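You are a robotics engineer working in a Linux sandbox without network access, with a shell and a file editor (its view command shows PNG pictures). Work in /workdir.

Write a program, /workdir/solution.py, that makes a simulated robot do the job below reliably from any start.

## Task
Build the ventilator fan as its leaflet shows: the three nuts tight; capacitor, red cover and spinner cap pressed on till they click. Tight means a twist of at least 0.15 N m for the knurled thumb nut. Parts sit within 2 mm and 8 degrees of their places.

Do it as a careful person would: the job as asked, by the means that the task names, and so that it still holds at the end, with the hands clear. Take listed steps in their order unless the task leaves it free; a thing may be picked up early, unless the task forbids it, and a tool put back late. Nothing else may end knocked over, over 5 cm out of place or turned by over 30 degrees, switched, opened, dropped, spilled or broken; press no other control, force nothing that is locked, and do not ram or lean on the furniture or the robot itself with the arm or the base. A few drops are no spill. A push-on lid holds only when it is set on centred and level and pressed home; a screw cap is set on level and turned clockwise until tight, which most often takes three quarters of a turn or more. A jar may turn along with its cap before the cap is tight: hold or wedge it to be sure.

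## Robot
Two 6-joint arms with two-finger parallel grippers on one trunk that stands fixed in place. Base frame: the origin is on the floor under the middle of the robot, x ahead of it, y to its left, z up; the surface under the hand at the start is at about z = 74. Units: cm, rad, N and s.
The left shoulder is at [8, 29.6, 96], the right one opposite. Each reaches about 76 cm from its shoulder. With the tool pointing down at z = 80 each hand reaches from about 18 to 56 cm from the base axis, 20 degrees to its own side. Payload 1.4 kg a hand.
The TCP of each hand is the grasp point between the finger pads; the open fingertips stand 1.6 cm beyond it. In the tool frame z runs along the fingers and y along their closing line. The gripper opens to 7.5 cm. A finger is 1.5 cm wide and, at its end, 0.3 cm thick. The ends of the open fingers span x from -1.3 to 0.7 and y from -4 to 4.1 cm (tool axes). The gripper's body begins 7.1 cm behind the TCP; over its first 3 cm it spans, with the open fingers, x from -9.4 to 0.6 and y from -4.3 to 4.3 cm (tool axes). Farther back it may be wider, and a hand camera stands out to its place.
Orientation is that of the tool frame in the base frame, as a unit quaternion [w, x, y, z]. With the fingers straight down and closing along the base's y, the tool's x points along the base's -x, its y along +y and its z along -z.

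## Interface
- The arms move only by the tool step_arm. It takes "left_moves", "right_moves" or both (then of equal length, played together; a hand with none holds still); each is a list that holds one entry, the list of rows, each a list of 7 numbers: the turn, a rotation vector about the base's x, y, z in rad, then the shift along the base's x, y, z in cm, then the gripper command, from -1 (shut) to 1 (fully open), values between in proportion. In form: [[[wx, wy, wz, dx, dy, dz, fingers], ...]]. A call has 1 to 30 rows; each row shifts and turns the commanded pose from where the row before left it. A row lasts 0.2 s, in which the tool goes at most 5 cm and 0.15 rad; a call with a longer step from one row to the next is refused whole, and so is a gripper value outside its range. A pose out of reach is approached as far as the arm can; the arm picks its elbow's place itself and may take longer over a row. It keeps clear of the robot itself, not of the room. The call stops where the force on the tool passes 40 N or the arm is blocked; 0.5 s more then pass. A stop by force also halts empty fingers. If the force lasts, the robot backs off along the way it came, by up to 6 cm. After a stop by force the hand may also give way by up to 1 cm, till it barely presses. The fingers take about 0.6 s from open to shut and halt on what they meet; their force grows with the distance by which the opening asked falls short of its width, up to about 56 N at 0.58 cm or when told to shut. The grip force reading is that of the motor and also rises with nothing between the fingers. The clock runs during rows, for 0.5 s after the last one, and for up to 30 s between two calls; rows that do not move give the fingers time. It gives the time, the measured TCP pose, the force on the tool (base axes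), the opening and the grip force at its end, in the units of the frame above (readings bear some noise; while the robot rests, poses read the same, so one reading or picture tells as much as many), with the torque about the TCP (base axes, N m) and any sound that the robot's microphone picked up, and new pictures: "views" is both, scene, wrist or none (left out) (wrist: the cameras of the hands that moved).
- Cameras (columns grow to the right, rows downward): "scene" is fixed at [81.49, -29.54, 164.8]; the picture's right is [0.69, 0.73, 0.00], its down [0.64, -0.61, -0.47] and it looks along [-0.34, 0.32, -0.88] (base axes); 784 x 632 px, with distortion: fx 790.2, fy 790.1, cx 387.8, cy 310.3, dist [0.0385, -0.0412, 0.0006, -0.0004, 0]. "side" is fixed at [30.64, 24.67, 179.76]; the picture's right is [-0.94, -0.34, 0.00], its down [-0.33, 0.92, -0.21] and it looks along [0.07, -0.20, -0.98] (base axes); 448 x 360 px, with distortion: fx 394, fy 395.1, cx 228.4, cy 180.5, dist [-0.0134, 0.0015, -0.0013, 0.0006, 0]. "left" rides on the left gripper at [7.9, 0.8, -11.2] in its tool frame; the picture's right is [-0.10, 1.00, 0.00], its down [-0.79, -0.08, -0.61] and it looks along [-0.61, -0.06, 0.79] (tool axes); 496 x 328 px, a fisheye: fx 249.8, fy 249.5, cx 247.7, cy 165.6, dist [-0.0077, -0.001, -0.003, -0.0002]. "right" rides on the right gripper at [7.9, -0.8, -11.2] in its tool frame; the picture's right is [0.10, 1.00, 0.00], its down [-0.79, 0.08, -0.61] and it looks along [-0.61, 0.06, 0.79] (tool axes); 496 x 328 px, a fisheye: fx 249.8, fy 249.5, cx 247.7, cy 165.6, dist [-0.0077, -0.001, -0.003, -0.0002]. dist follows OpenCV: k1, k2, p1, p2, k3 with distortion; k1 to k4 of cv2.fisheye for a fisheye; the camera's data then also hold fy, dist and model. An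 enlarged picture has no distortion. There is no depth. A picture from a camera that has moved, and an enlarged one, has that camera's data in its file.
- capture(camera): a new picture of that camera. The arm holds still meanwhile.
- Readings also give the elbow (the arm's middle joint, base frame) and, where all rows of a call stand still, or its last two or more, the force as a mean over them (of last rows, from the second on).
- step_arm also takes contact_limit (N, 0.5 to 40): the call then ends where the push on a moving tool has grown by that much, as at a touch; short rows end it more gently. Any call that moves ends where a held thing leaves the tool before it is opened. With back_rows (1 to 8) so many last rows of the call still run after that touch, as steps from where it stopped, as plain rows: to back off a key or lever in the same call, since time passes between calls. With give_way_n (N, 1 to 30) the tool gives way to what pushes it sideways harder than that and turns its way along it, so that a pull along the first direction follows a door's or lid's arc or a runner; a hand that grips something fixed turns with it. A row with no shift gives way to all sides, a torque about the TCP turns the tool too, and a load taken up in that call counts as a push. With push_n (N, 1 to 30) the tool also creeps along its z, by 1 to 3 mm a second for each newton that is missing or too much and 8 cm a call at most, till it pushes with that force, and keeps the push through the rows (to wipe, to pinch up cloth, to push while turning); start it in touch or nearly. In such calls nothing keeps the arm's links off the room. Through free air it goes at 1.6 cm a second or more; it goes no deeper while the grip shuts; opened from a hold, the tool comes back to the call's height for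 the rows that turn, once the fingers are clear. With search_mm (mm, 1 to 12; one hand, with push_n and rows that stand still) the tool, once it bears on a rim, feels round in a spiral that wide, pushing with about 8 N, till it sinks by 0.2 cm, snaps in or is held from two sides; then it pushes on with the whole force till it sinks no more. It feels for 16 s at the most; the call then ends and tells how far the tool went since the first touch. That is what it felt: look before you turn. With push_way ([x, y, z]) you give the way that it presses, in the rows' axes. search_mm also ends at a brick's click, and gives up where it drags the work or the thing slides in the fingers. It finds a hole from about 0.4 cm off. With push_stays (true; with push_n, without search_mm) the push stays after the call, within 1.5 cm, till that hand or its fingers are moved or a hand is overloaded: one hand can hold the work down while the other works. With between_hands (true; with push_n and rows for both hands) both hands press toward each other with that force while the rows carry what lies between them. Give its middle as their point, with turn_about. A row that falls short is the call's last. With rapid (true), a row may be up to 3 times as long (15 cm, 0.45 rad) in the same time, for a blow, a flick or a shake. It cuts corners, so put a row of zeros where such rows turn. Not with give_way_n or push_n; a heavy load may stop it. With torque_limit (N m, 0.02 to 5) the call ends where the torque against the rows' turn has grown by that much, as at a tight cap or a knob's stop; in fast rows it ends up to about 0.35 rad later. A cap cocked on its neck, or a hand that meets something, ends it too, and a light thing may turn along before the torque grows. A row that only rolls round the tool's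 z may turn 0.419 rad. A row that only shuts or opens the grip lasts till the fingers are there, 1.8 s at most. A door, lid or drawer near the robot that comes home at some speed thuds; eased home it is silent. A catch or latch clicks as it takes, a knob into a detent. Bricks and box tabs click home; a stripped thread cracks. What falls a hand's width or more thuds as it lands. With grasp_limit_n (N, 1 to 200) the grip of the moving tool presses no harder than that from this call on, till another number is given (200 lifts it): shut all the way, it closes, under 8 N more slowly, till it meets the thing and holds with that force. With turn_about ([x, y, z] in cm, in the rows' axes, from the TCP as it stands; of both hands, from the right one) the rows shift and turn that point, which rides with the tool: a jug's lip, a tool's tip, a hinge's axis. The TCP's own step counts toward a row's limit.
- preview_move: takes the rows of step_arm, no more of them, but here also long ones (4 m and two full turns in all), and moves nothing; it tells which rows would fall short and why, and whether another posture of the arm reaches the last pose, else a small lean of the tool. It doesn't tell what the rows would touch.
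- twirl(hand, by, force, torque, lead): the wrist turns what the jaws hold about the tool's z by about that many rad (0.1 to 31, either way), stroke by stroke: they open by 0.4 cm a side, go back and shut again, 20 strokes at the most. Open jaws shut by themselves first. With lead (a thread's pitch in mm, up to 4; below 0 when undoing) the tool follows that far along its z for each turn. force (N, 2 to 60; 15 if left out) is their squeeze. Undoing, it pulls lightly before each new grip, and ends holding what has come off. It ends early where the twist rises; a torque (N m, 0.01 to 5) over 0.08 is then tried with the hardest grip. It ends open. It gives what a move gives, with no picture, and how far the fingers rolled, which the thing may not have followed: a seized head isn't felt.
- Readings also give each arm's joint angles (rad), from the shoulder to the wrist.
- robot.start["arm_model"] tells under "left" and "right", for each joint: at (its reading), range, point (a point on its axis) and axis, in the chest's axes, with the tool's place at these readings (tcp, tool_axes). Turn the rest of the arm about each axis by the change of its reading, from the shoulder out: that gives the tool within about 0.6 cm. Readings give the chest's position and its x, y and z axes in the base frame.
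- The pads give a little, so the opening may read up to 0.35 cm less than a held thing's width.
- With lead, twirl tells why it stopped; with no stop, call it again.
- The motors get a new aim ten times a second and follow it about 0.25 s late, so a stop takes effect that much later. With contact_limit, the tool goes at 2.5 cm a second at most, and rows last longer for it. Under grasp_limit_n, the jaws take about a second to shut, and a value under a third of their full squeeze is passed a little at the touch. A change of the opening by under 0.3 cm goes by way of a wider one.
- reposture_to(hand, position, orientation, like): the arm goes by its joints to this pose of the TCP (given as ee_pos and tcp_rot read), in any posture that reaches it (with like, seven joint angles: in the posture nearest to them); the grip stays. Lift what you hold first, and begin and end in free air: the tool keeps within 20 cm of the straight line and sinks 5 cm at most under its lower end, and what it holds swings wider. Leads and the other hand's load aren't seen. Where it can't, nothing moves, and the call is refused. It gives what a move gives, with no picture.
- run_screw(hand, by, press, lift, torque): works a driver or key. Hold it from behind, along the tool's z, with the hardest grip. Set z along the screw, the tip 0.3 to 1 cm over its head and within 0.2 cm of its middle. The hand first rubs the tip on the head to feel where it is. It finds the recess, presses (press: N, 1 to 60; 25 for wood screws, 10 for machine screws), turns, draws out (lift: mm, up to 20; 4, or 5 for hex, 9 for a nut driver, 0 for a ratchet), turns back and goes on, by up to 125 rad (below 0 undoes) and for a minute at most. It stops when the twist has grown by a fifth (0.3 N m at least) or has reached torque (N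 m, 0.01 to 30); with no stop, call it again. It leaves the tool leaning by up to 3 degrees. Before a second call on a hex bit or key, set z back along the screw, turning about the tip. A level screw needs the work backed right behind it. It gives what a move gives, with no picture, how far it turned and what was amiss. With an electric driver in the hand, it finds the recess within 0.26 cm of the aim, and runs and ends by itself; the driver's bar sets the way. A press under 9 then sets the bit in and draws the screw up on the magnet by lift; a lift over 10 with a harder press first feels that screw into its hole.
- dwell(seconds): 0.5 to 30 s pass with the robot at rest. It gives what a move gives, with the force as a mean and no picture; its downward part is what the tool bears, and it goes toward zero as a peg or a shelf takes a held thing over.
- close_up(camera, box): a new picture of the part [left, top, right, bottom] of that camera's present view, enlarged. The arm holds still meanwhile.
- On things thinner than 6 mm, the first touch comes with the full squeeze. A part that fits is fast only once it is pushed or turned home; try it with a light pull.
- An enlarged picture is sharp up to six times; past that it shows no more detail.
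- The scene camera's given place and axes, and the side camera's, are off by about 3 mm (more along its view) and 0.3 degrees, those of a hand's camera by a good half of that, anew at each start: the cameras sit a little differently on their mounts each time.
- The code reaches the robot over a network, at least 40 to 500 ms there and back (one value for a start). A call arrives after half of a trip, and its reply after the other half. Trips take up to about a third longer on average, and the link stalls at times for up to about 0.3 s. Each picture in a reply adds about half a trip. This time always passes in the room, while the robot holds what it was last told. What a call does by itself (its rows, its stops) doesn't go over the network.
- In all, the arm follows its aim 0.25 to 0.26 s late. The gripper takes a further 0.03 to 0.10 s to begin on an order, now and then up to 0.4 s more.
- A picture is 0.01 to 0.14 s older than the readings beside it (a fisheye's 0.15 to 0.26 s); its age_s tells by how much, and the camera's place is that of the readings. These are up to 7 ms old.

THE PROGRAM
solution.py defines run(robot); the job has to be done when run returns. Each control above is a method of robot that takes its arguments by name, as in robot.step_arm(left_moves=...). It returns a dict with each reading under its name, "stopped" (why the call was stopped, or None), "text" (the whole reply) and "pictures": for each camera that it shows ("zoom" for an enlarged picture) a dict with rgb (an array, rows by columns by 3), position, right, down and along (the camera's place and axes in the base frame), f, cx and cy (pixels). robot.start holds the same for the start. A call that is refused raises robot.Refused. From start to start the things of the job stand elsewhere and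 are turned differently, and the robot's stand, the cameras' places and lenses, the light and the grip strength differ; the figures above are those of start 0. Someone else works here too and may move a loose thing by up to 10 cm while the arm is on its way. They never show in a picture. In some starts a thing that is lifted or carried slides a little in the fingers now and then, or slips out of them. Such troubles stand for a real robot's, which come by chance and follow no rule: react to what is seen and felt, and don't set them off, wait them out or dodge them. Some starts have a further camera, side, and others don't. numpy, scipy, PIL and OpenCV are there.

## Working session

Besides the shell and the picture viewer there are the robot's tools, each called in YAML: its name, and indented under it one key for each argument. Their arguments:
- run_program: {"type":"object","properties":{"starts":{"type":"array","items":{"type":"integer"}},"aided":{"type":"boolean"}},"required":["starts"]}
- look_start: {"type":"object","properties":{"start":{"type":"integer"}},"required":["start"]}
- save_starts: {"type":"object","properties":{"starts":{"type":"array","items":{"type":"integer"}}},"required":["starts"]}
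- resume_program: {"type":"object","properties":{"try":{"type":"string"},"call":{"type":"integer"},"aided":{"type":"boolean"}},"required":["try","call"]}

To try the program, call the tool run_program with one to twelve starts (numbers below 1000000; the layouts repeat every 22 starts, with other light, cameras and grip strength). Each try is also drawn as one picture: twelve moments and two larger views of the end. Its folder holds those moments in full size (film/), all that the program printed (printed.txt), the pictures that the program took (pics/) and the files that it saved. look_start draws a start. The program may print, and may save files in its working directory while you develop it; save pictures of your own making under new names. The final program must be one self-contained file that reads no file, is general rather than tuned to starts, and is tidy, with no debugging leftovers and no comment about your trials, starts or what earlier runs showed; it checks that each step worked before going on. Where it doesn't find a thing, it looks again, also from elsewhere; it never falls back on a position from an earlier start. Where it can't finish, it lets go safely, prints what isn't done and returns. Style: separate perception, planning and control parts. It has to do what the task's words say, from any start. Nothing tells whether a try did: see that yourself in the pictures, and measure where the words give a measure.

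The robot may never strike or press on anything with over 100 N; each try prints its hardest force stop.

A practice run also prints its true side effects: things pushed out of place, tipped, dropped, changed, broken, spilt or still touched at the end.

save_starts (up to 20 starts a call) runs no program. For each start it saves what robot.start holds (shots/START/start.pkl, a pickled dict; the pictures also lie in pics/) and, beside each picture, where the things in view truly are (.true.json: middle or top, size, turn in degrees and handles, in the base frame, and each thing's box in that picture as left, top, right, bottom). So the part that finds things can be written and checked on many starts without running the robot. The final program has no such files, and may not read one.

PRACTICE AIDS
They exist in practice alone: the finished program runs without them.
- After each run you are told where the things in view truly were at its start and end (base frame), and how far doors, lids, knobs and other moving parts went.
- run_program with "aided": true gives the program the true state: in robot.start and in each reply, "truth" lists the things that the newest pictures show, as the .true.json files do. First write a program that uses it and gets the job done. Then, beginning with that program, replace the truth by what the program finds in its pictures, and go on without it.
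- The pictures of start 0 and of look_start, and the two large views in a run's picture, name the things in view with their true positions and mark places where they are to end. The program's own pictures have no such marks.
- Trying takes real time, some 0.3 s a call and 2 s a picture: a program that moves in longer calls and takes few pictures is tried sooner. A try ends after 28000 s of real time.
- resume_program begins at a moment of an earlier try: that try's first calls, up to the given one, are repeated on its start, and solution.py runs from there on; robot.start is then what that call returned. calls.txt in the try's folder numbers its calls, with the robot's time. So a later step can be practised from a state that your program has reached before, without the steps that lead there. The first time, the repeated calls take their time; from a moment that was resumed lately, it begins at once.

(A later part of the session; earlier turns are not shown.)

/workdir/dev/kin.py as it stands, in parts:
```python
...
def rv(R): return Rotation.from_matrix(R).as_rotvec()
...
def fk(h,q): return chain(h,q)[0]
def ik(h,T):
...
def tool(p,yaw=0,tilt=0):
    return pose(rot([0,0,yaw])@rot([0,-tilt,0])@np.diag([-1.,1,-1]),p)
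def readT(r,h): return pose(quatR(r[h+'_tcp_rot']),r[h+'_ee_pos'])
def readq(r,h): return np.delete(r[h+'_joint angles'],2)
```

```bash
cd /workdir; python3 - <<'EOF'
import json,glob,numpy as np
for i in range(20):
    seen={}
    for f in glob.glob(f'shots/{i}/pics/*.true.json'):
        for t in json.load(open(f))['things']:
            seen[(t['name'],tuple(t['centre']))]=t
    s=[]
    for k,t in sorted(seen.items()):
        x,y,_=t['centre'];dl=np.hypot(x-6,y-30);dr=np.hypot(x-6,y+30)
        if 'frame' in t['name']: fr='frame L%.0f R%.0f'%(dl,dr)
        elif min(dl,dr)>57: s.append('%s:%.0f'%(t['name'].split()[-1][:5],min(dl,dr)))
    print(i,fr,' '.join(s))
EOF
cat > dev/util.py <<'EOF'
from kin import *
import pickle, cv2
class Rig:
    def __init__(s,robot):
        s.robot=robot; s.r=robot.start; s.grip={'left':1,'right':1}; s.log=[]
    def T(s,h): return readT(s.r,h)
    def q(s,h): return readq(s.r,h)
    def rows(s,h,Ts):
        out=[];A=s.T(h)
        for B in Ts:
            out.append(list(rv(B[:3,:3]@A[:3,:3].T))+list(B[:3,3]-A[:3,3])+[s.grip[h]]);A=B
        return [[float(x) for x in r] for r in out]
    def joints(s,goals,**kw):
        n=2
        while True:
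            rows={h:s.rows(h,[fk(h,s.q(h)+(g-s.q(h))*k/n) for k in range(1,n+1)]) for h,g in goals.items()}
            if all(np.linalg.norm(r[:3])<.14 and np.linalg.norm(r[3:6])<4.5 for v in rows.values() for r in v): break
            n+=1
        for k in range(0,n,30):
            s.r=s.robot.step_arm(**{h+'_moves':[v[k:k+30]] for h,v in rows.items()},**kw)
            if s.r['stopped']: print('STOP',s.r['stopped'])
    def line(s,h,B,step=4.,**kw):
        A=s.T(h);w=rv(B[:3,:3]@A[:3,:3].T);d=B[:3,3]-A[:3,3]
        n=int(max(np.linalg.norm(w)/.14,np.linalg.norm(d)/step))+1
        row=[float(x) for x in list(w/n)+list(d/n)+[s.grip[h]]]
        for k in range(0,n,30):
            s.r=s.robot.step_arm(**{h+'_moves':[[row]*min(30,n-k)]},**kw)
            if s.r['stopped']: print('STOP',s.r['stopped']);break
    def fingers(s,h,g,**kw):
        s.grip[h]=g; s.r=s.robot.step_arm(**{h+'_moves':[[[0,0,0,0,0,0,g]]*3]},**kw)
    def snap(s,cam,box=None,tag=None):
        r=s.robot.capture(camera=cam) if box is None else s.robot.close_up(camera=cam,box=[int(b) for b in box])
        p=dict(list(r['pictures'].values())[0]); p['png']=cv2.imencode('.jpg',p.pop('rgb')[...,::-1],[1,97])[1]
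        s.log.append(dict(cam=cam,box=box,tag=tag,pic=p,read={k:v for k,v in s.r.items() if k not in('pictures','text')}))
        return p
    def save(s): pickle.dump(s.log,open('log.pkl','wb'))
def proj(c,P):
    d=np.asarray(P,float)-c['position'];x,y,z=d@c['right'],d@c['down'],d@c['along']
    if c.get('model')=='fisheye':
        r=np.hypot(x,y);t=np.arctan2(r,z);k=t/r;return np.stack([c['f']*x*k+c['cx'],c['f']*y*k+c['cy']],-1)
    return np.stack([c['f']*x/z+c['cx'],c['f']*y/z+c['cy']],-1)
def boxat(c,P,w,h,W,H):
    u,v=proj(c,P);u=np.clip(u-w/2,0,W-w);v=np.clip(v-h/2,0,H-h);return [u,v,u+w,v+h]
EOF
cat > solution.py <<'EOF'
import sys,time;sys.path.insert(0,'/workdir/dev')
from util import *
def run(robot):
    T0=time.time()
    g=Rig(robot);things={}
    tr=robot.start['truth'];print(type(tr))
    for t in (tr if isinstance(tr,list) else sum([v['things'] if isinstance(v,dict) else v for v in tr.values()],[])): things[(t['name'],tuple(t['centre']))]=t
    sc=robot.start['pictures']['scene']
    park={'left':np.array([-0.3,-0.35,2.0,1.49,1.571,0]),'right':np.array([1.0,-0.35,2.0,1.49,1.571,0])}
    g.joints(park);print(g.q('left'),g.q('right'))
    g.snap('scene',tag='full')
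    if 'side' in robot.start['pictures']: g.snap('side',tag='full')
    uv=proj(sc,[[x,y,74] for x in (22,78) for y in (-48,46)]);lo=np.maximum(uv.min(0),0);hi=np.minimum(uv.max(0),[784,632])
    for u in np.linspace(lo[0],hi[0]-261,int((hi[0]-lo[0])/245)+1):
        for v in np.linspace(lo[1],hi[1]-211,int((hi[1]-lo[1])/195)+1): g.snap('scene',[u,v,u+261,v+211],'tile')
    F=np.array([t for t in things.values() if 'frame' in t['name']][0]['centre'])
    g.snap('scene',boxat(sc,F,180,145,784,632),'frame')
    if 'side' in robot.start['pictures']: g.snap('side',boxat(robot.start['pictures']['side'],F,100,80,448,360),'frame')
    print('tiles',time.time()-T0)
    rng=np.random.default_rng(1)
    for h in ('right','left'):
        n=0
        for k in range(3000):
            T=tool(F+[rng.uniform(-8,3),rng.uniform(-5,5),rng.uniform(11,19)],rng.uniform(-1.6,1.6),rng.uniform(-.2,.6))
            q=ik(h,T)
            if q is None or q[2]<.45 or abs(q[4]-1.57)>.6 or abs(q[5])>1.8 or q[3]>1.5: continue
            cp=T[:3,3]+T[:3,:3]@[7.9,0,-11.2];d=T[:3,:3].T@(F-cp);a=np.arctan2(-d[0],d[2])
            if not (.25<a<.65 and abs(d[1])<.3*np.linalg.norm(d)): continue
            g.joints({h:q});g.line(h,g.T(h));p=g.snap(h,tag='pose');g.snap(h,boxat(p,F,220,220,496,328),'posez')
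            n+=1
            if n==7: break
        g.joints({h:park[h]})
        print(h,n,time.time()-T0)
    g.save()
EOF
```

```text
0 frame L49 R55 rotor:61 prope:65 nut:64
1 frame L63 R44 prope:65 beari:66
2 frame L54 R51 prope:64 space:66
3 frame L61 R47 prope:64 nut:65 colla:64
4 frame L45 R33 rotor:65 prope:64
5 frame L52 R46 prope:66 tube:58 tube:65 shiel:60
6 frame L45 R34 rotor:59 tube:61 beari:64
7 frame L58 R45 prope:65 nut:63 carri:60 shiel:57
8 frame L57 R49 prope:64 nut:59 space:67 colla:59
9 frame L57 R49 prope:63 nut:65 tube:59 tube:64 carri:65
10 frame L50 R51 prope:66 beari:66
11 frame L58 R49 prope:64 nut:64 tube:61 carri:65
12 frame L53 R52 prope:64 carri:64 colla:58
13 frame L57 R50 prope:64 space:62 beari:68
14 frame L45 R39 prope:61 nut:57 nut:59 tube:67 carri:65 beari:73
15 frame L58 R49 prope:64 nut:64
16 frame L78 R52 prope:60 space:65 beari:68
17 frame L58 R49 prope:64 colla:62
18 frame L54 R49 prope:64 tube:60 colla:59
19 frame L58 R49 rotor:64 prope:64 tube:60 carri:67 shiel:57
```

run_program:
  starts: [0,2,3,4,10,17]
  aided: true

```text
start 0: the program ran to its end; ended at 65 s after 75 calls; force stops 0; side effects: none; picture: runs/005_start0/film.png
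truly, at the start (base frame, cm): ventilator frame middle [48.7, 5.4, 77.3], turned -85.0 degrees; long distance tube middle [44.1, 23.8, 77.2], turned 116.0 degrees; long distance tube middle [36.3, 39.3, 76.0], turned 39.0 degrees; long distance tube middle [53.5, 38.4, 76.0], turned -97.0 degrees; red-sealed bearing middle [26.8, 1.8, 74.4], turned -151.0 degrees; red-sealed bearing middle [43.9, 40.8, 74.4], turned -86.0 degrees; small wound stator middle [38.9, -34.7, 75.9], turned -81.0 degrees; cage rotor middle [67.2, 35.0, 79.0], turned 93.0 degrees; nylon spacer middle [37.4, 10.4, 74.5], turned -52.0 degrees; three-eared end shield middle [53.1, -19.2, 75.4], turned -81.0 degrees; shaft collar middle [35.9, 16.8, 74.4], turned -13.0 degrees; fan propeller middle [64.9, 3.5, 75.1], turned -87.0 degrees; porcelain fuse carrier middle [38.4, -10.8, 75.0], turned 134.0 degrees; knurled thumb nut middle [55.5, 19.2, 75.9], turned -164.0 degrees; knurled thumb nut middle [49.4, 36.1, 74.7], turned -12.0 degrees; knurled thumb nut middle [69.1, 20.6, 74.7], turned 33.0 degrees
truly, at the end (base frame, cm): ventilator frame middle [48.7, 5.4, 77.3], turned -85.0 degrees; long distance tube middle [44.1, 23.8, 77.2], turned 116.0 degrees; long distance tube middle [36.3, 39.3, 76.0], turned 39.0 degrees; long distance tube middle [53.5, 38.4, 76.0], turned -97.0 degrees; red-sealed bearing middle [26.8, 1.8, 74.4], turned -151.0 degrees; red-sealed bearing middle [43.9, 40.8, 74.4], turned -86.0 degrees; small wound stator middle [38.9, -34.7, 75.9], turned -81.0 degrees; cage rotor middle [67.2, 35.0, 79.0], turned 93.0 degrees; nylon spacer middle [37.4, 10.4, 74.5], turned -52.0 degrees; three-eared end shield middle [53.1, -19.2, 75.4], turned -81.0 degrees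; shaft collar middle [35.9, 16.8, 74.4], turned -13.0 degrees; fan propeller middle [64.9, 3.5, 75.1], turned -87.0 degrees; porcelain fuse carrier middle [38.4, -10.8, 75.0], turned 134.0 degrees; knurled thumb nut middle [55.5, 19.2, 75.9], turned -164.0 degrees; knurled thumb nut middle [49.4, 36.1, 74.7], turned -12.0 degrees; knurled thumb nut middle [69.1, 20.6, 74.7], turned 33.0 degrees
<class 'list'>
[-0.286 -0.347  1.995  1.496  1.576  0.01 ] [ 0.998 -0.346  1.995  1.487  1.569  0.003]
tiles 33.18062233924866
right 7 84.47968649864197
left 7 141.85652661323547

start 2: the program ran to its end; ended at 67 s after 72 calls; force stops 0; side effects: none; picture: runs/005_start2/film.png
truly, at the start (base frame, cm): ventilator frame middle [49.3, -3.0, 77.3], turned -90.0 degrees; long distance tube middle [59.7, 15.8, 77.2], turned -170.0 degrees; long distance tube middle [56.6, 10.9, 76.0], turned 125.0 degrees; long distance tube middle [37.7, 3.4, 76.0], turned -55.0 degrees; red-sealed bearing middle [31.6, -1.0, 74.4], turned -130.0 degrees; red-sealed bearing middle [31.5, 5.9, 74.4], turned -71.0 degrees; small wound stator middle [38.3, -31.7, 75.9], turned -7.0 degrees; cage rotor middle [49.6, 32.6, 79.0], turned 19.0 degrees; nylon spacer middle [71.8, 31.3, 74.5], turned -111.0 degrees; three-eared end shield middle [50.0, -23.0, 75.4], turned 97.0 degrees; shaft collar middle [61.5, 31.4, 74.4], turned -27.0 degrees; fan propeller middle [64.4, -3.7, 75.1], turned -4.0 degrees; porcelain fuse carrier middle [37.7, 24.5, 75.0], turned -124.0 degrees; knurled thumb nut middle [43.0, 16.1, 75.9], turned 26.0 degrees; knurled thumb nut middle [54.9, 34.9, 74.7], turned -27.0 degrees; knurled thumb nut middle [43.4, 30.5, 74.7], turned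 -144.0 degrees
truly, at the end (base frame, cm): ventilator frame middle [49.3, -3.0, 77.3], turned -90.0 degrees; long distance tube middle [59.7, 15.8, 77.2], turned -170.0 degrees; long distance tube middle [56.6, 10.9, 76.0], turned 125.0 degrees; long distance tube middle [37.7, 3.4, 76.0], turned -55.0 degrees; red-sealed bearing middle [31.6, -1.0, 74.4], turned -130.0 degrees; red-sealed bearing middle [31.5, 5.9, 74.4], turned -71.0 degrees; small wound stator middle [38.3, -31.7, 75.9], turned -7.0 degrees; cage rotor middle [49.6, 32.6, 79.0], turned 19.0 degrees; nylon spacer middle [71.8, 31.3, 74.5], turned -111.0 degrees; three-eared end shield middle [50.0, -23.0, 75.4], turned 97.0 degrees; shaft collar middle [61.5, 31.4, 74.4], turned -27.0 degrees; fan propeller middle [64.4, -3.7, 75.1], turned -4.0 degrees; porcelain fuse carrier middle [37.7, 24.5, 75.0], turned -124.0 degrees; knurled thumb nut middle [43.0, 16.1, 75.9], turned 26.0 degrees; knurled thumb nut middle [54.9, 34.9, 74.7], turned -27.0 degrees; knurled thumb nut middle [43.4, 30.5, 74.7], turned -144.0 degrees
<class 'list'>
[-0.3   -0.344  1.991  1.489  1.574  0.002] [ 9.930e-01 -3.490e-01  2.002e+00  1.480e+00  1.566e+00 -2.000e-03]
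tiles 26.051997900009155
right 7 87.01356053352356
left 7 137.29122757911682

start 3: the program ran to its end; ended at 56 s after 72 calls; force stops 0; side effects: none; picture: runs/005_start3/film.png
truly, at the start (base frame, cm): ventilator frame middle [49.7, -12.4, 77.3], turned 90.0 degrees; long distance tube middle [43.6, 0.5, 76.0], turned -127.0 degrees; long distance tube middle [45.8, 37.8, 74.6], turned 157.0 degrees; long distance tube middle [61.5, -21.7, 76.0], turned 167.0 degrees; red-sealed bearing middle [47.1, 8.5, 75.6], turned 116.0 degrees; red-sealed bearing middle [50.9, 2.5, 74.4], turned -55.0 degrees; small wound stator middle [29.0, -14.2, 75.9], turned -23.0 degrees; cage rotor middle [61.4, 31.5, 75.6], turned 4.0 degrees; nylon spacer middle [61.0, -16.5, 74.5], turned 8.0 degrees; three-eared end shield middle [60.6, -30.6, 75.4], turned -77.0 degrees; shaft collar middle [64.4, 4.6, 74.4], turned 22.0 degrees; fan propeller middle [65.3, -5.3, 75.1], turned -90.0 degrees; porcelain fuse carrier middle [38.9, 14.7, 76.2], turned -49.0 degrees; knurled thumb nut middle [36.0, 2.3, 74.7], turned 58.0 degrees; knurled thumb nut middle [68.8, 11.9, 74.7], turned 67.0 degrees; knurled thumb nut middle [55.1, 29.2, 74.7], turned 171.0 degrees
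truly, at the end (base frame, cm): ventilator frame middle [49.7, -12.4, 77.3], turned 90.0 degrees; long distance tube middle [43.6, 0.5, 76.0], turned -127.0 degrees; long distance tube middle [45.8, 37.8, 74.6], turned 157.0 degrees; long distance tube middle [61.5, -21.7, 76.0], turned 167.0 degrees; red-sealed bearing middle [47.1, 8.5, 75.6], turned 116.0 degrees; red-sealed bearing middle [50.9, 2.5, 74.4], turned -55.0 degrees; small wound stator middle [29.0, -14.2, 75.9], turned -23.0 degrees; cage rotor middle [61.4, 31.5, 75.6], turned 4.0 degrees; nylon spacer middle [61.0, -16.5, 74.5], turned 8.0 degrees; three-eared end shield middle [60.6, -30.6, 75.4], turned -77.0 degrees; shaft collar middle [64.4, 4.6, 74.4], turned 22.0 degrees; fan propeller middle [65.3, -5.3, 75.1], turned -90.0 degrees; porcelain fuse carrier middle [38.9, 14.7, 76.2], turned -49.0 degrees; knurled thumb nut middle [36.0, 2.3, 74.7], turned 58.0 degrees; knurled thumb nut middle [68.8, 11.9, 74.7], turned 67.0 degrees; knurled thumb nut middle [55.1, 29.2, 74.7], turned 171.0 degrees
<class 'list'>
[-0.284 -0.349  2.004  1.482  1.573  0.017] [ 1.004 -0.344  1.997  1.48   1.569  0.01 ]
tiles 23.256255388259888
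right 7 75.56327295303345
left 7 119.01958584785461

start 4: the program ran to its end; ended at 73 s after 72 calls; force stops 0; side effects: none; picture: runs/005_start4/film.png
truly, at the start (base frame, cm): ventilator frame middle [30.5, -7.2, 77.3], turned 106.0 degrees; long distance tube middle [39.0, 5.4, 76.0], turned 56.0 degrees; long distance tube middle [57.8, -14.0, 76.0], turned 124.0 degrees; long distance tube middle [45.4, -17.7, 76.0], turned -65.0 degrees; red-sealed bearing middle [51.9, 1.2, 74.4], turned 89.0 degrees; red-sealed bearing middle [47.9, 0.4, 74.4], turned 175.0 degrees; small wound stator middle [35.6, -30.3, 75.9], turned 22.0 degrees; cage rotor middle [67.7, 8.3, 79.0], turned 2.0 degrees; nylon spacer middle [33.3, 7.6, 74.5], turned -23.0 degrees; three-eared end shield middle [60.7, -32.1, 75.4], turned -168.0 degrees; shaft collar middle [39.8, 26.4, 74.4], turned 148.0 degrees; fan propeller middle [65.3, -5.2, 75.1], turned -90.0 degrees; porcelain fuse carrier middle [36.1, 19.3, 75.0], turned -114.0 degrees; knurled thumb nut middle [51.1, 18.7, 75.9], turned 37.0 degrees; knurled thumb nut middle [52.5, -12.9, 74.7], turned -65.0 degrees; knurled thumb nut middle [50.5, 8.0, 75.9], turned -116.0 degrees
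truly, at the end (base frame, cm): ventilator frame middle [30.5, -7.2, 77.3], turned 106.0 degrees; long distance tube middle [39.0, 5.4, 76.0], turned 56.0 degrees; long distance tube middle [57.8, -14.0, 76.0], turned 124.0 degrees; long distance tube middle [45.4, -17.7, 76.0], turned -65.0 degrees; red-sealed bearing middle [51.9, 1.2, 74.4], turned 89.0 degrees; red-sealed bearing middle [47.9, 0.4, 74.4], turned 175.0 degrees; small wound stator middle [35.6, -30.3, 75.9], turned 22.0 degrees; cage rotor middle [67.7, 8.3, 79.0], turned 2.0 degrees; nylon spacer middle [33.3, 7.6, 74.5], turned -23.0 degrees; three-eared end shield middle [60.7, -32.1, 75.4], turned -168.0 degrees; shaft collar middle [39.8, 26.4, 74.4], turned 148.0 degrees; fan propeller middle [65.3, -5.2, 75.1], turned -90.0 degrees; porcelain fuse carrier middle [36.1, 19.3, 75.0], turned -114.0 degrees; knurled thumb nut middle [51.1, 18.7, 75.9], turned 37.0 degrees; knurled thumb nut middle [52.5, -12.9, 74.7], turned -65.0 degrees; knurled thumb nut middle [50.5, 8.0, 75.9], turned -116.0 degrees
<class 'list'>
[-0.295 -0.351  1.997  1.482  1.571  0.005] [ 0.995 -0.354  1.998  1.492  1.567 -0.002]
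tiles 29.979800939559937
right 7 95.62118768692017
left 7 144.87353372573853

start 10: the program ran to its end; ended at 58 s after 72 calls; force stops 0; side effects: none; picture: runs/005_start10/film.png
truly, at the start (base frame, cm): ventilator frame middle [46.6, 0.2, 77.3], turned -23.0 degrees; long distance tube middle [36.0, 29.4, 76.0], turned -146.0 degrees; long distance tube middle [62.5, 30.1, 76.0], turned 170.0 degrees; long distance tube middle [60.5, 35.4, 76.0], turned -151.0 degrees; red-sealed bearing middle [30.6, 13.3, 74.4], turned -112.0 degrees; red-sealed bearing middle [69.8, 11.6, 74.4], turned 160.0 degrees; small wound stator middle [37.5, -17.4, 75.9], turned -121.0 degrees; cage rotor middle [50.6, 27.4, 80.2], turned 156.0 degrees; nylon spacer middle [54.1, 40.1, 74.5], turned -94.0 degrees; three-eared end shield middle [53.4, -23.4, 75.4], turned -9.0 degrees; shaft collar middle [39.4, 13.5, 75.6], turned -87.0 degrees; fan propeller middle [65.0, 1.5, 75.1], turned -90.0 degrees; porcelain fuse carrier middle [54.9, 31.4, 75.2], turned -73.0 degrees; knurled thumb nut middle [40.3, 28.5, 75.9], turned -156.0 degrees; knurled thumb nut middle [47.9, 33.4, 74.7], turned 177.0 degrees; knurled thumb nut middle [37.0, 22.5, 74.7], turned 86.0 degrees
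truly, at the end (base frame, cm): ventilator frame middle [46.6, 0.2, 77.3], turned -23.0 degrees; long distance tube middle [36.0, 29.4, 76.0], turned -146.0 degrees; long distance tube middle [62.5, 30.1, 76.0], turned 170.0 degrees; long distance tube middle [60.5, 35.4, 76.0], turned -151.0 degrees; red-sealed bearing middle [30.6, 13.3, 74.4], turned -112.0 degrees; red-sealed bearing middle [69.8, 11.6, 74.4], turned 160.0 degrees; small wound stator middle [37.5, -17.4, 75.9], turned -121.0 degrees; cage rotor middle [50.6, 27.4, 80.2], turned 156.0 degrees; nylon spacer middle [54.1, 40.1, 74.5], turned -94.0 degrees; three-eared end shield middle [53.4, -23.4, 75.4], turned -9.0 degrees; shaft collar middle [39.4, 13.5, 75.6], turned -87.0 degrees; fan propeller middle [65.0, 1.5, 75.1], turned -90.0 degrees; porcelain fuse carrier middle [54.9, 31.4, 75.2], turned -73.0 degrees; knurled thumb nut middle [40.3, 28.5, 75.9], turned -156.0 degrees; knurled thumb nut middle [47.9, 33.4, 74.7], turned 177.0 degrees; knurled thumb nut middle [37.0, 22.5, 74.7], turned 86.0 degrees
<class 'list'>
[-0.297 -0.347  1.998  1.487  1.569 -0.002] [ 0.997 -0.347  1.998  1.484  1.571 -0.002]
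tiles 23.063475608825684
right 7 77.24682259559631
left 7 122.56618165969849

start 17: the program ran to its end; ended at 51 s after 72 calls; force stops 0; side effects: none; picture: runs/005_start17/film.png
truly, at the start (base frame, cm): ventilator frame middle [49.3, -8.0, 77.3], turned -90.0 degrees; long distance tube middle [36.5, 11.9, 76.0], turned -81.0 degrees; long distance tube middle [40.9, 5.9, 76.0], turned -119.0 degrees; long distance tube middle [37.1, -7.6, 76.0], turned 70.0 degrees; red-sealed bearing middle [55.1, 13.3, 75.6], turned -166.0 degrees; red-sealed bearing middle [46.8, 24.3, 75.1], turned 101.0 degrees; small wound stator middle [28.1, -16.8, 75.9], turned -85.0 degrees; cage rotor middle [60.1, 30.4, 79.0], turned 168.0 degrees; nylon spacer middle [40.9, 8.8, 75.7], turned 5.0 degrees; three-eared end shield middle [57.0, -26.8, 75.4], turned -92.0 degrees; shaft collar middle [62.4, 4.1, 74.4], turned -25.0 degrees; fan propeller middle [65.3, -5.3, 75.1], turned -90.0 degrees; porcelain fuse carrier middle [61.1, 25.2, 75.0], turned -37.0 degrees; knurled thumb nut middle [47.0, 4.9, 74.7], turned -41.0 degrees; knurled thumb nut middle [52.2, 8.5, 75.9], turned -10.0 degrees; knurled thumb nut middle [38.4, 24.3, 75.0], turned 7.0 degrees
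truly, at the end (base frame, cm): ventilator frame middle [49.3, -8.0, 77.3], turned -90.0 degrees; long distance tube middle [36.5, 11.9, 76.0], turned -81.0 degrees; long distance tube middle [40.9, 5.9, 76.0], turned -119.0 degrees; long distance tube middle [37.1, -7.6, 76.0], turned 70.0 degrees; red-sealed bearing middle [55.1, 13.3, 75.6], turned -166.0 degrees; red-sealed bearing middle [46.8, 24.3, 75.1], turned 101.0 degrees; small wound stator middle [28.1, -16.8, 75.9], turned -85.0 degrees; cage rotor middle [60.1, 30.4, 79.0], turned 168.0 degrees; nylon spacer middle [40.9, 8.8, 75.7], turned 5.0 degrees; three-eared end shield middle [57.0, -26.8, 75.4], turned -92.0 degrees; shaft collar middle [62.4, 4.1, 74.4], turned -25.0 degrees; fan propeller middle [65.3, -5.3, 75.1], turned -90.0 degrees; porcelain fuse carrier middle [61.1, 25.2, 75.0], turned -37.0 degrees; knurled thumb nut middle [47.0, 4.9, 74.7], turned -41.0 degrees; knurled thumb nut middle [52.2, 8.5, 75.9], turned -10.0 degrees; knurled thumb nut middle [38.4, 24.3, 75.0], turned 7.0 degrees
<class 'list'>
[-0.297 -0.349  2.     1.482  1.573  0.003] [ 0.998 -0.346  2.     1.48   1.571 -0.002]
tiles 23.43664789199829
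right 7 75.51387023925781
left 7 119.73137283325195
```

```bash
cd /workdir; ls -la --time-style=full-iso runs/*/solution.py runs/*/printed.txt | tail -14 | awk '{print $7,$9}'
```

```text
17:40:58.027471327 runs/004_start0/printed.txt
17:39:22.252448478 runs/004_start0/solution.py
17:48:02.882273660 runs/005_start0/printed.txt
17:45:40.069670903 runs/005_start0/solution.py
17:48:16.259924217 runs/005_start10/printed.txt
17:46:12.798877851 runs/005_start10/solution.py
17:47:37.454272874 runs/005_start17/printed.txt
17:45:36.555730695 runs/005_start17/solution.py
17:47:57.854273505 runs/005_start2/printed.txt
17:45:39.530436443 runs/005_start2/solution.py
17:48:11.332156219 runs/005_start3/printed.txt
17:46:11.411298769 runs/005_start3/solution.py
17:48:05.906273754 runs/005_start4/printed.txt
17:45:40.124195877 runs/005_start4/solution.py
```

```bash
cd /workdir; cat > dev/data.py <<'EOF'
import pickle,cv2,numpy as np
def load(run):
    L=pickle.load(open(f'/workdir/runs/{run}/log.pkl','rb'))
    for e in L:
        e['pic']['rgb']=cv2.imdecode(e['pic'].pop('png'),1)[...,::-1].copy()
    return L
def sheet(ims,name,cols=3,size=None,labels=None):
    ims=[np.ascontiguousarray(i) for i in ims]
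    if size: ims=[cv2.resize(i,(size,int(size*i.shape[0]/i.shape[1])),interpolation=cv2.INTER_AREA if size<i.shape[1] else cv2.INTER_CUBIC) for i in ims]
    H=max(i.shape[0] for i in ims);W=max(i.shape[1] for i in ims)
    rows=(len(ims)+cols-1)//cols;out=np.zeros((H*rows,W*cols,3),np.uint8)
    for k,i in enumerate(ims):
        if i.ndim==2: i=np.dstack([i]*3)
        i=i.copy()
        if labels: cv2.putText(i,str(labels[k]),(4,16),0,.5,(255,255,0),1,cv2.LINE_AA)
        out[k//cols*H:k//cols*H+i.shape[0],k%cols*W:k%cols*W+i.shape[1]]=i
    cv2.imwrite('/workdir/v/'+name+'.jpg',out[...,::-1],[1,92])
EOF
python3 - <<'EOF'
import sys;sys.path.insert(0,'dev')
from data import *
L=load('005_start2')
P=[e for e in L if e['tag']=='pose'];Z=[e for e in L if e['tag']=='posez']
sheet([P[0]['pic']['rgb'],P[1]['pic']['rgb'],P[8]['pic']['rgb'],Z[0]['pic']['rgb'],Z[1]['pic']['rgb'],Z[8]['pic']['rgb']],'a')
for e in (Z[0],Z[1],Z[8]): print(e['box'],{k:v for k,v in e['pic'].items() if k!='rgb'})
EOF
```

```text
[np.float64(187.3877659456922), np.float64(0.0), np.float64(407.3877659456922), np.float64(220.0)] {'position': array([ 40.6 ,  -0.9 , 103.03]), 'right': array([ 0.7463,  0.6656, -0.0063]), 'down': array([ 0.5289, -0.5872,  0.6128]), 'along': array([ 0.4042, -0.4606, -0.7903]), 'f': 404.8, 'cx': 119.8, 'cy': 390.7, 'age_s': 0.176}
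[np.float64(145.9046642365355), np.float64(0.0), np.float64(365.9046642365355), np.float64(220.0)] {'position': array([ 41.02, -15.74, 101.55]), 'right': array([-0.8262,  0.563 , -0.0242]), 'down': array([0.3145, 0.4963, 0.8091]), 'along': array([ 0.4675,  0.6609, -0.5871]), 'f': 433.7, 'cx': 228.2, 'cy': 384.8, 'age_s': 0.173}
[np.float64(176.20115337114106), np.float64(0.0), np.float64(396.20115337114106), np.float64(220.0)] {'position': array([37.15,  6.01, 99.21]), 'right': array([0.7973, 0.6036, 0.0095]), 'down': array([ 0.3929, -0.5308,  0.7509]), 'along': array([ 0.4583, -0.595 , -0.6604]), 'f': 416.8, 'cx': 146.8, 'cy': 390.0, 'age_s': 0.188}
```

View /workdir/v/a.jpg

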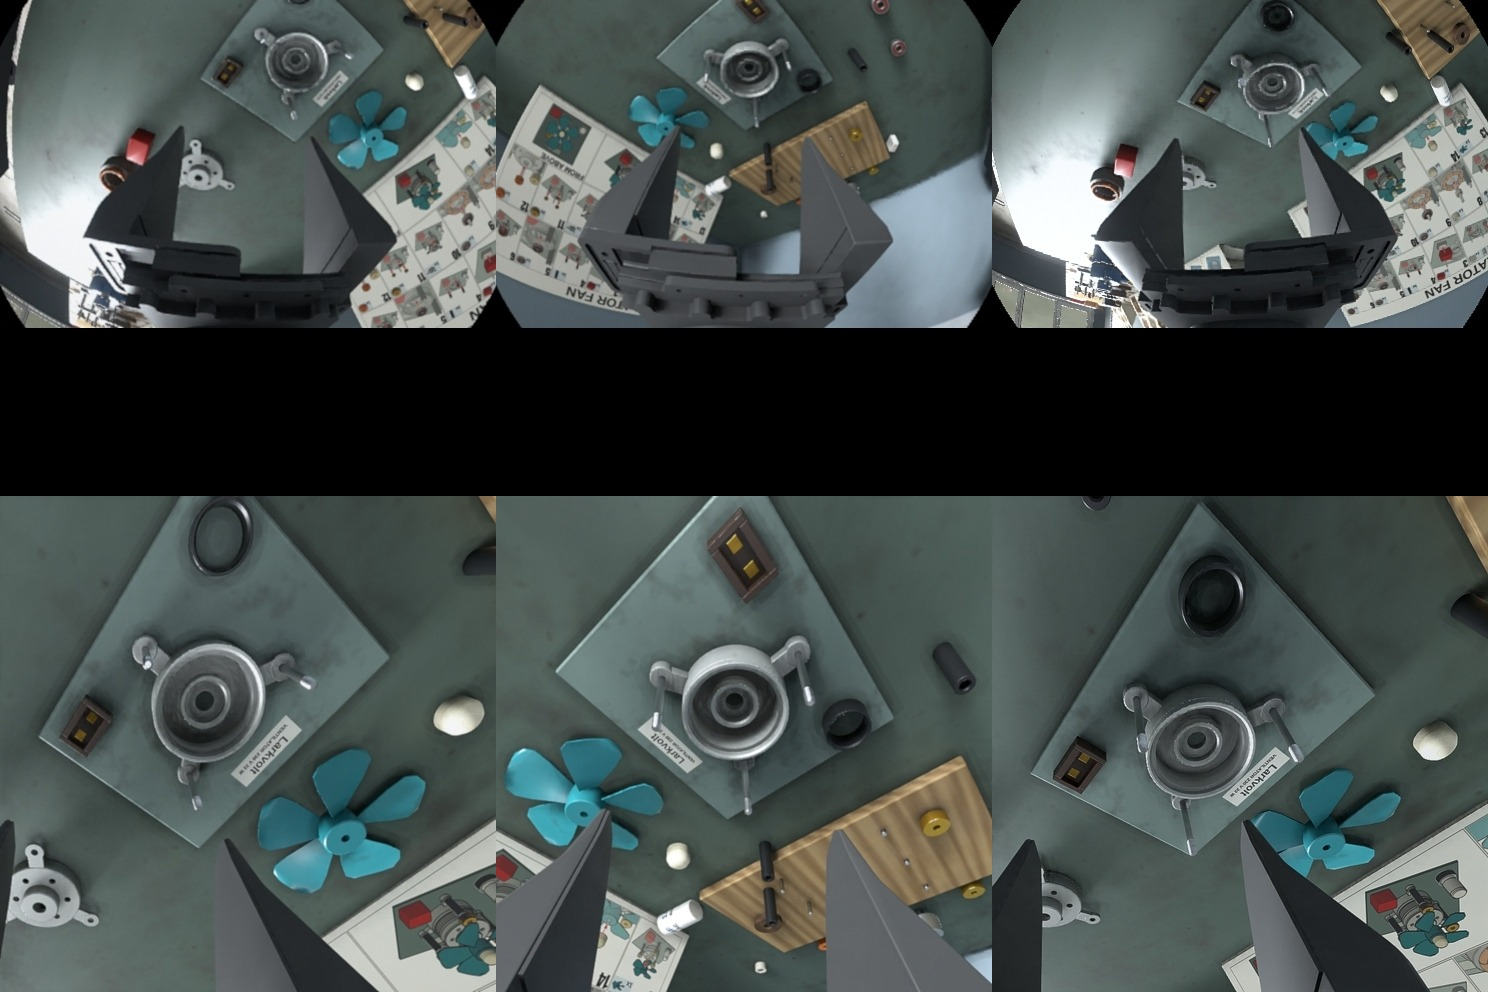

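```bash
cd /workdir; cat > solution.py <<'EOF'
import sys,time;sys.path.insert(0,'/workdir/dev')
from util import *
def ray(c,u,v,z):
    d=c['along']+c['right']*(u-c['cx'])/c['f']+c['down']*(v-c['cy'])/c['f'];return c['position']+d*(z-c['position'][2])/d[2]
def run(robot):
    g=Rig(robot);sc=robot.start['pictures']['scene']
    park={'left':np.array([-0.3,-0.35,2.0,1.49,1.571,0]),'right':np.array([1.0,-0.35,2.0,1.49,1.571,0])}
    g.joints(park)
    F=np.array([48.7,5.4,76])
    todo={'right':[('stator',[38.9,-34.7,76],170),('cover',ray(sc,175,422,75.6),130),('shield',[53.1,-19.2,75.4],200),('fuse',[38.4,-10.8,75],84),('bearing',[26.8,1.8,74.4],84),('prop',[64.9,3.5,75.1],200),('holder',ray(sc,351,312,75),100)],
      'left':[('spacer',[37.4,10.4,74.5],84),('collar',[35.9,16.8,74.4],84),('tube',[44.1,23.8,77.2],100),('capac',ray(sc,473,112,76.5),120),('nut',[49.4,36.1,74.7],84),('cap',ray(sc,631,233,75),84),('rotor',[67.2,35,79],180),('housing',F,200),('clip',ray(sc,414,252,75),100)]}
    for h in todo:
        b=np.array([6,30*SIDE[h]])
        for name,P,w in todo[h]:
            P=np.array(P);yaw=np.arctan2(*(P[:2]-b)[::-1])
            for elev in (20,62):
                best=None
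                for tilt in np.radians(np.arange(-15,55,3)):
                    for D in np.arange(15,30,1.):
                        v=rot([0,0,yaw])@[np.sin(np.radians(elev)),0,-np.cos(np.radians(elev))]
                        T=tool([0,0,0],yaw,tilt);T[:3,3]=P-v*D-T[:3,:3]@[7.9,0,-11.2]
                        a=np.radians(elev)-tilt;q=ik(h,T)
                        if q is None or q[2]<.35 or T[2,3]<(84.5 if name in('housing','clip','holder','prop','rotor','cap') else 82) or not .2<a<.55: continue
                        if best is None or D<best[0]: best=(D,q,T)
                if best is None: print('no view',name,elev);continue
                up=g.T(h).copy();up[2,3]=max(up[2,3],90);g.line(h,up)
                up=best[2].copy();up[2,3]=max(up[2,3],90);qq=ik(h,up)
                if qq is not None: g.joints({h:qq})
                g.joints({h:best[1]});g.line(h,g.T(h))
                p=g.snap(h,tag='full');g.snap(h,boxat(p,P,w,w,496,328),name)
        up=g.T(h).copy();up[2,3]=max(up[2,3],90);g.line(h,up)
        g.joints({h:park[h]})
    for h,P in (('right',[38,-22,88]),):
        for yaw in (0,-1.1,.7):
            g.joints({h:ik(h,tool(P,yaw,.0))})
            for gr in (1,-1):
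                g.fingers(h,gr);g.snap('scene',boxat(sc,np.add(P,[0,0,7]),300,242,784,632),'grip')
        for gr in (1,0,-.5,-1):
            g.fingers(h,gr);print(gr,g.r[h+'_gripper_width'],g.r[h+'_grasp_force']);g.snap(h,[140,80,360,300],'fing')
    g.save()
EOF
```

```text
(no output)
```

run_program:
  starts: [0]

```text
start 0: the program ran to its end; ended at 198 s after 194 calls; force stops 1, the hardest at 40 N; side effects: none; picture: runs/006_start0/film.png
truly, at the start (base frame, cm): ventilator frame middle [48.7, 5.4, 77.3], turned -85.0 degrees; long distance tube middle [44.1, 23.8, 77.2], turned 116.0 degrees; long distance tube middle [36.3, 39.3, 76.0], turned 39.0 degrees; long distance tube middle [53.5, 38.4, 76.0], turned -97.0 degrees; red-sealed bearing middle [26.8, 1.8, 74.4], turned -151.0 degrees; red-sealed bearing middle [43.9, 40.8, 74.4], turned -86.0 degrees; small wound stator middle [38.9, -34.7, 75.9], turned -81.0 degrees; cage rotor middle [67.2, 35.0, 79.0], turned 93.0 degrees; nylon spacer middle [37.4, 10.4, 74.5], turned -52.0 degrees; three-eared end shield middle [53.1, -19.2, 75.4], turned -81.0 degrees; shaft collar middle [35.9, 16.8, 74.4], turned -13.0 degrees; fan propeller middle [64.9, 3.5, 75.1], turned -87.0 degrees; porcelain fuse carrier middle [38.4, -10.8, 75.0], turned 134.0 degrees; knurled thumb nut middle [55.5, 19.2, 75.9], turned -164.0 degrees; knurled thumb nut middle [49.4, 36.1, 74.7], turned -12.0 degrees; knurled thumb nut middle [69.1, 20.6, 74.7], turned 33.0 degrees
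truly, at the end (base frame, cm): ventilator frame middle [48.7, 5.4, 77.3], turned -85.0 degrees; long distance tube middle [44.1, 23.8, 77.2], turned 116.0 degrees; long distance tube middle [36.3, 39.3, 76.0], turned 39.0 degrees; long distance tube middle [53.5, 38.4, 76.0], turned -97.0 degrees; red-sealed bearing middle [26.8, 1.8, 74.4], turned -151.0 degrees; red-sealed bearing middle [43.9, 40.8, 74.4], turned -86.0 degrees; small wound stator middle [38.9, -34.7, 75.9], turned -81.0 degrees; cage rotor middle [67.2, 35.0, 79.0], turned 93.0 degrees; nylon spacer middle [37.4, 10.4, 74.5], turned -52.0 degrees; three-eared end shield middle [53.1, -19.2, 75.4], turned -81.0 degrees; shaft collar middle [35.9, 16.8, 74.4], turned -13.0 degrees; fan propeller middle [64.9, 3.5, 75.1], turned -87.0 degrees; porcelain fuse carrier middle [38.4, -10.8, 75.0], turned 134.0 degrees; knurled thumb nut middle [55.5, 19.2, 75.9], turned -164.0 degrees; knurled thumb nut middle [49.4, 36.1, 74.7], turned -12.0 degrees; knurled thumb nut middle [69.1, 20.6, 74.7], turned 33.0 degrees
STOP stopped in row 1 (right hand): the force on the tool passed its limit at 40 N (the readings are from after the stop); the commanded pose is now the measured one
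no view prop 20
no view cap 20
no view rotor 20
no view housing 20
1 7.48 0.0
0 3.77 0.1
-0.5 1.88 0.1
-1 0.0 42.8
```

```bash
cd /workdir; python3 - <<'EOF'
import sys;sys.path.insert(0,'dev')
from data import *
L=load('006_start0')
Z=[e for e in L if e['tag'] not in('full','grip','fing')]
print([(i,e['tag']) for i,e in enumerate(L) if e['tag']!='full'])
sheet([e['pic']['rgb'] for e in Z[:12]],'a',4,labels=[e['tag'] for e in Z])
sheet([e['pic']['rgb'] for e in Z[12:]],'b',4,labels=[e['tag'] for e in Z[12:]])
EOF
```

```text
[(1, 'stator'), (3, 'stator'), (5, 'cover'), (7, 'cover'), (9, 'shield'), (11, 'shield'), (13, 'fuse'), (15, 'fuse'), (17, 'bearing'), (19, 'bearing'), (21, 'prop'), (23, 'holder'), (25, 'holder'), (27, 'spacer'), (29, 'spacer'), (31, 'collar'), (33, 'collar'), (35, 'tube'), (37, 'tube'), (39, 'capac'), (41, 'capac'), (43, 'nut'), (45, 'nut'), (47, 'cap'), (49, 'rotor'), (51, 'housing'), (53, 'clip'), (55, 'clip'), (56, 'grip'), (57, 'grip'), (58, 'grip'), (59, 'grip'), (60, 'grip'), (61, 'grip'), (62, 'fing'), (63, 'fing'), (64, 'fing'), (65, 'fing')]
```

View /workdir/v/a.jpg

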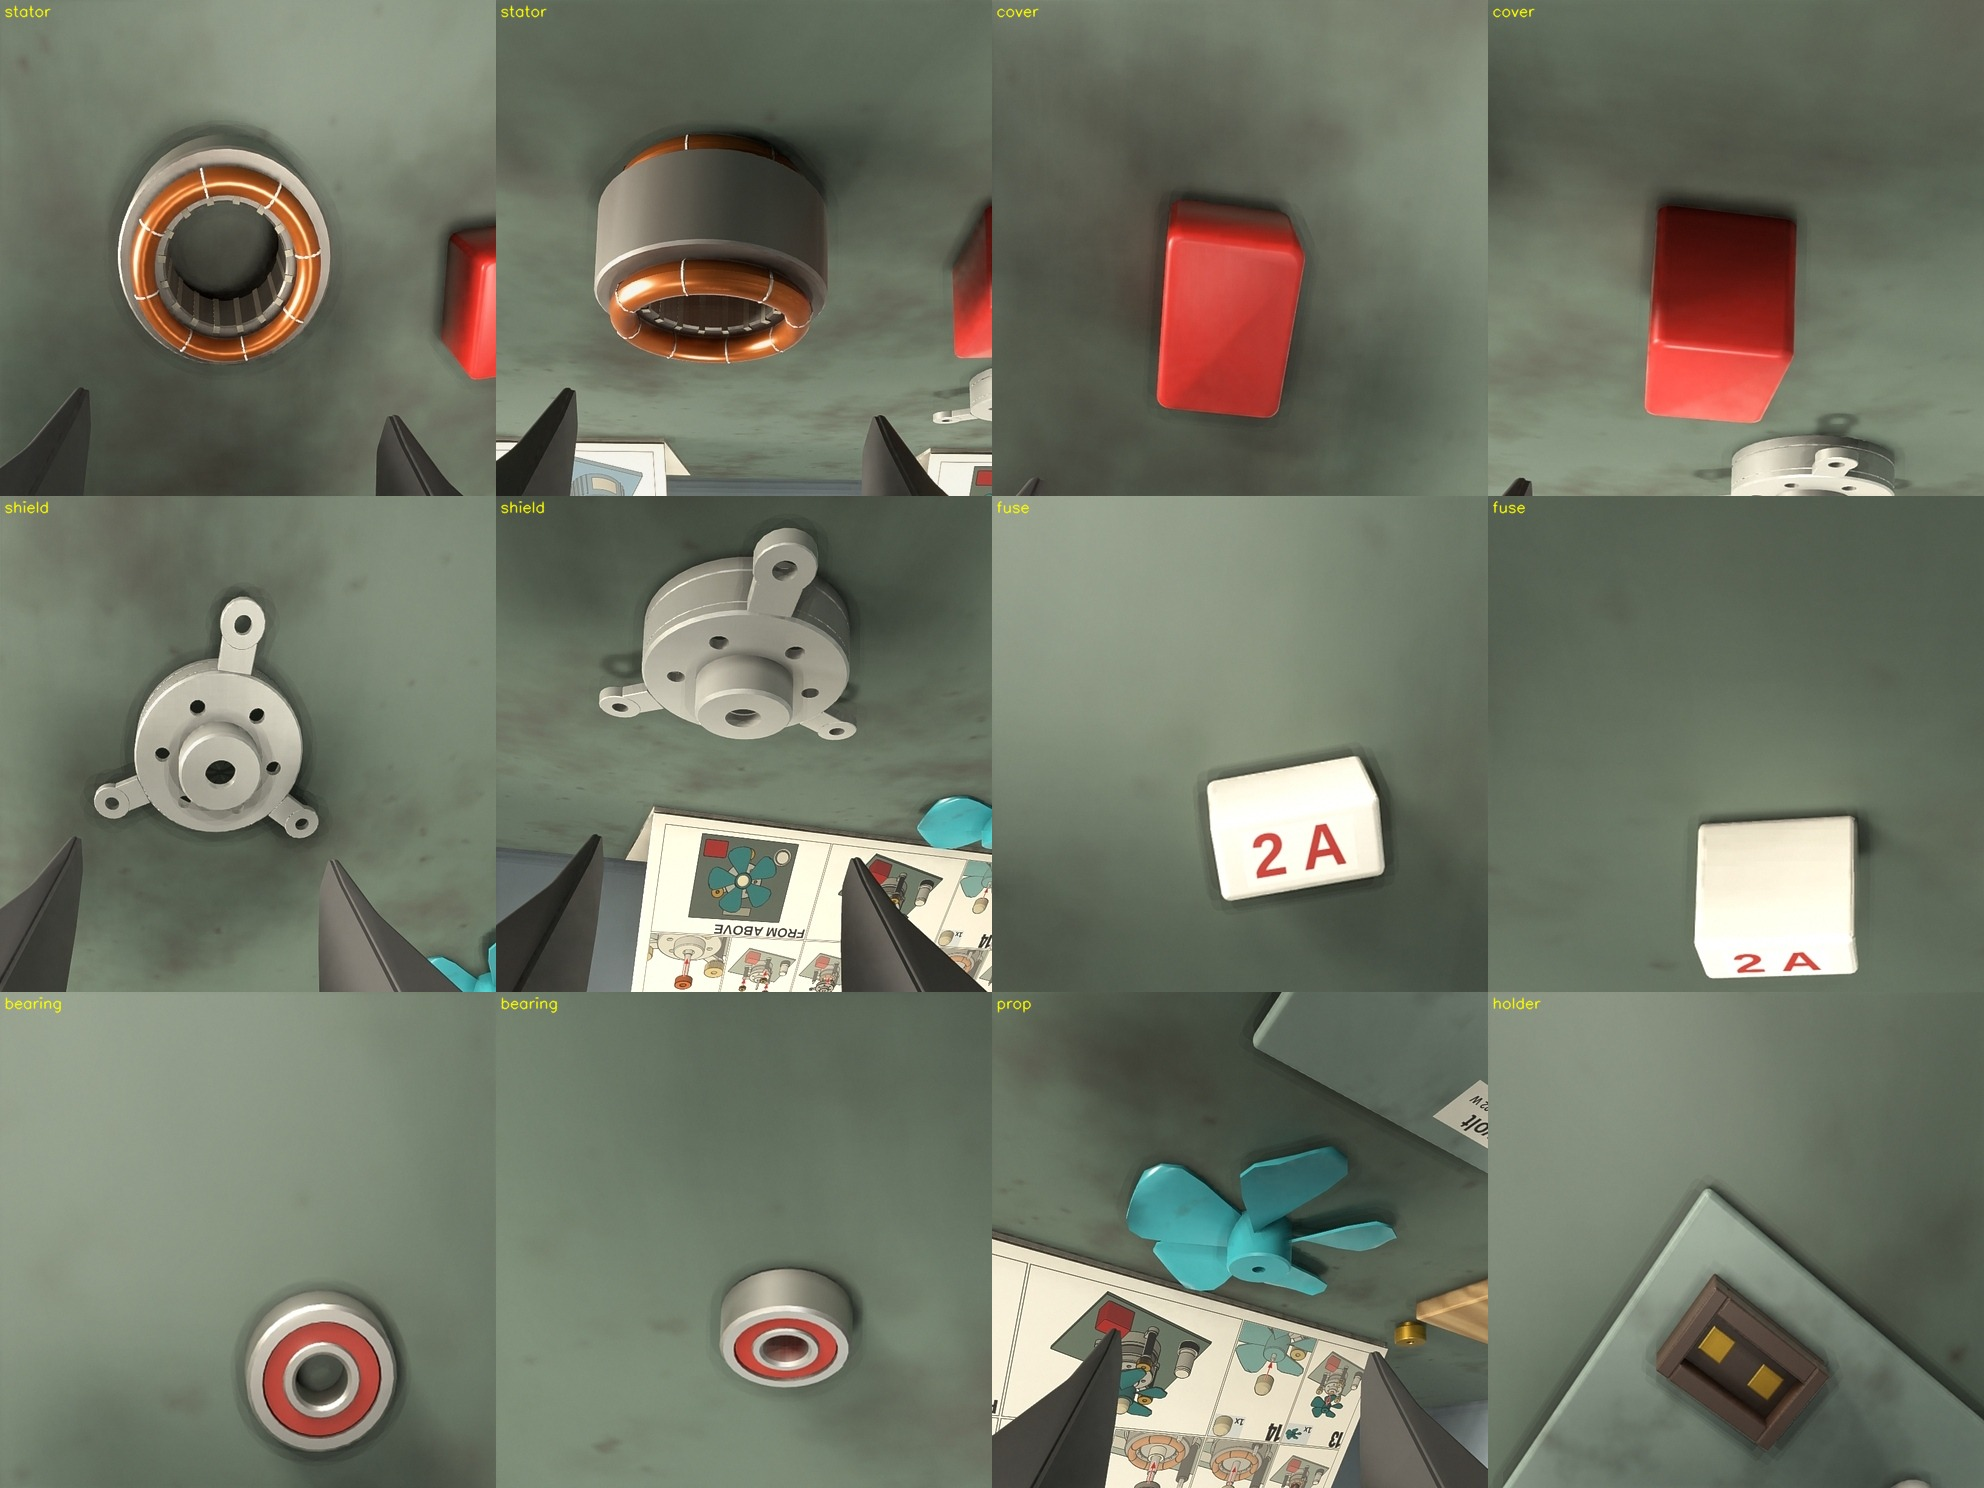

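View /workdir/v/b.jpg

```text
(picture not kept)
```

```bash
cd /workdir; python3 - <<'EOF'
import sys;sys.path.insert(0,'dev')
from data import *
L=load('006_start0')
sheet([L[i]['pic']['rgb'] for i in (56,58,61)],'a',3,size=620)
sheet([L[i]['pic']['rgb'] for i in (62,63,64,65)],'b',4)
for i in range(0,56,2):
    if L[i]['read']['stopped']: print(i)
print([ (L[i+1]['tag'],L[i]['read']['right_ee_pos'],L[i]['read']['right_ft_force'],L[i]['pic']['position']) for i in (14,16,18)])
EOF
```

```text
[('fuse', [35.86, -12.0, 82.75], [-1.0, 1.1, 1.8], array([ 24.49, -19.69,  84.17])), ('bearing', [27.98, 3.31, 82.69], [1.2, 0.8, 0.8], array([23.85, -4.17, 93.48])), ('bearing', [24.62, -1.21, 85.71], [0.0, -0.4, 1.2], array([ 17.69, -13.01,  87.24]))]
```

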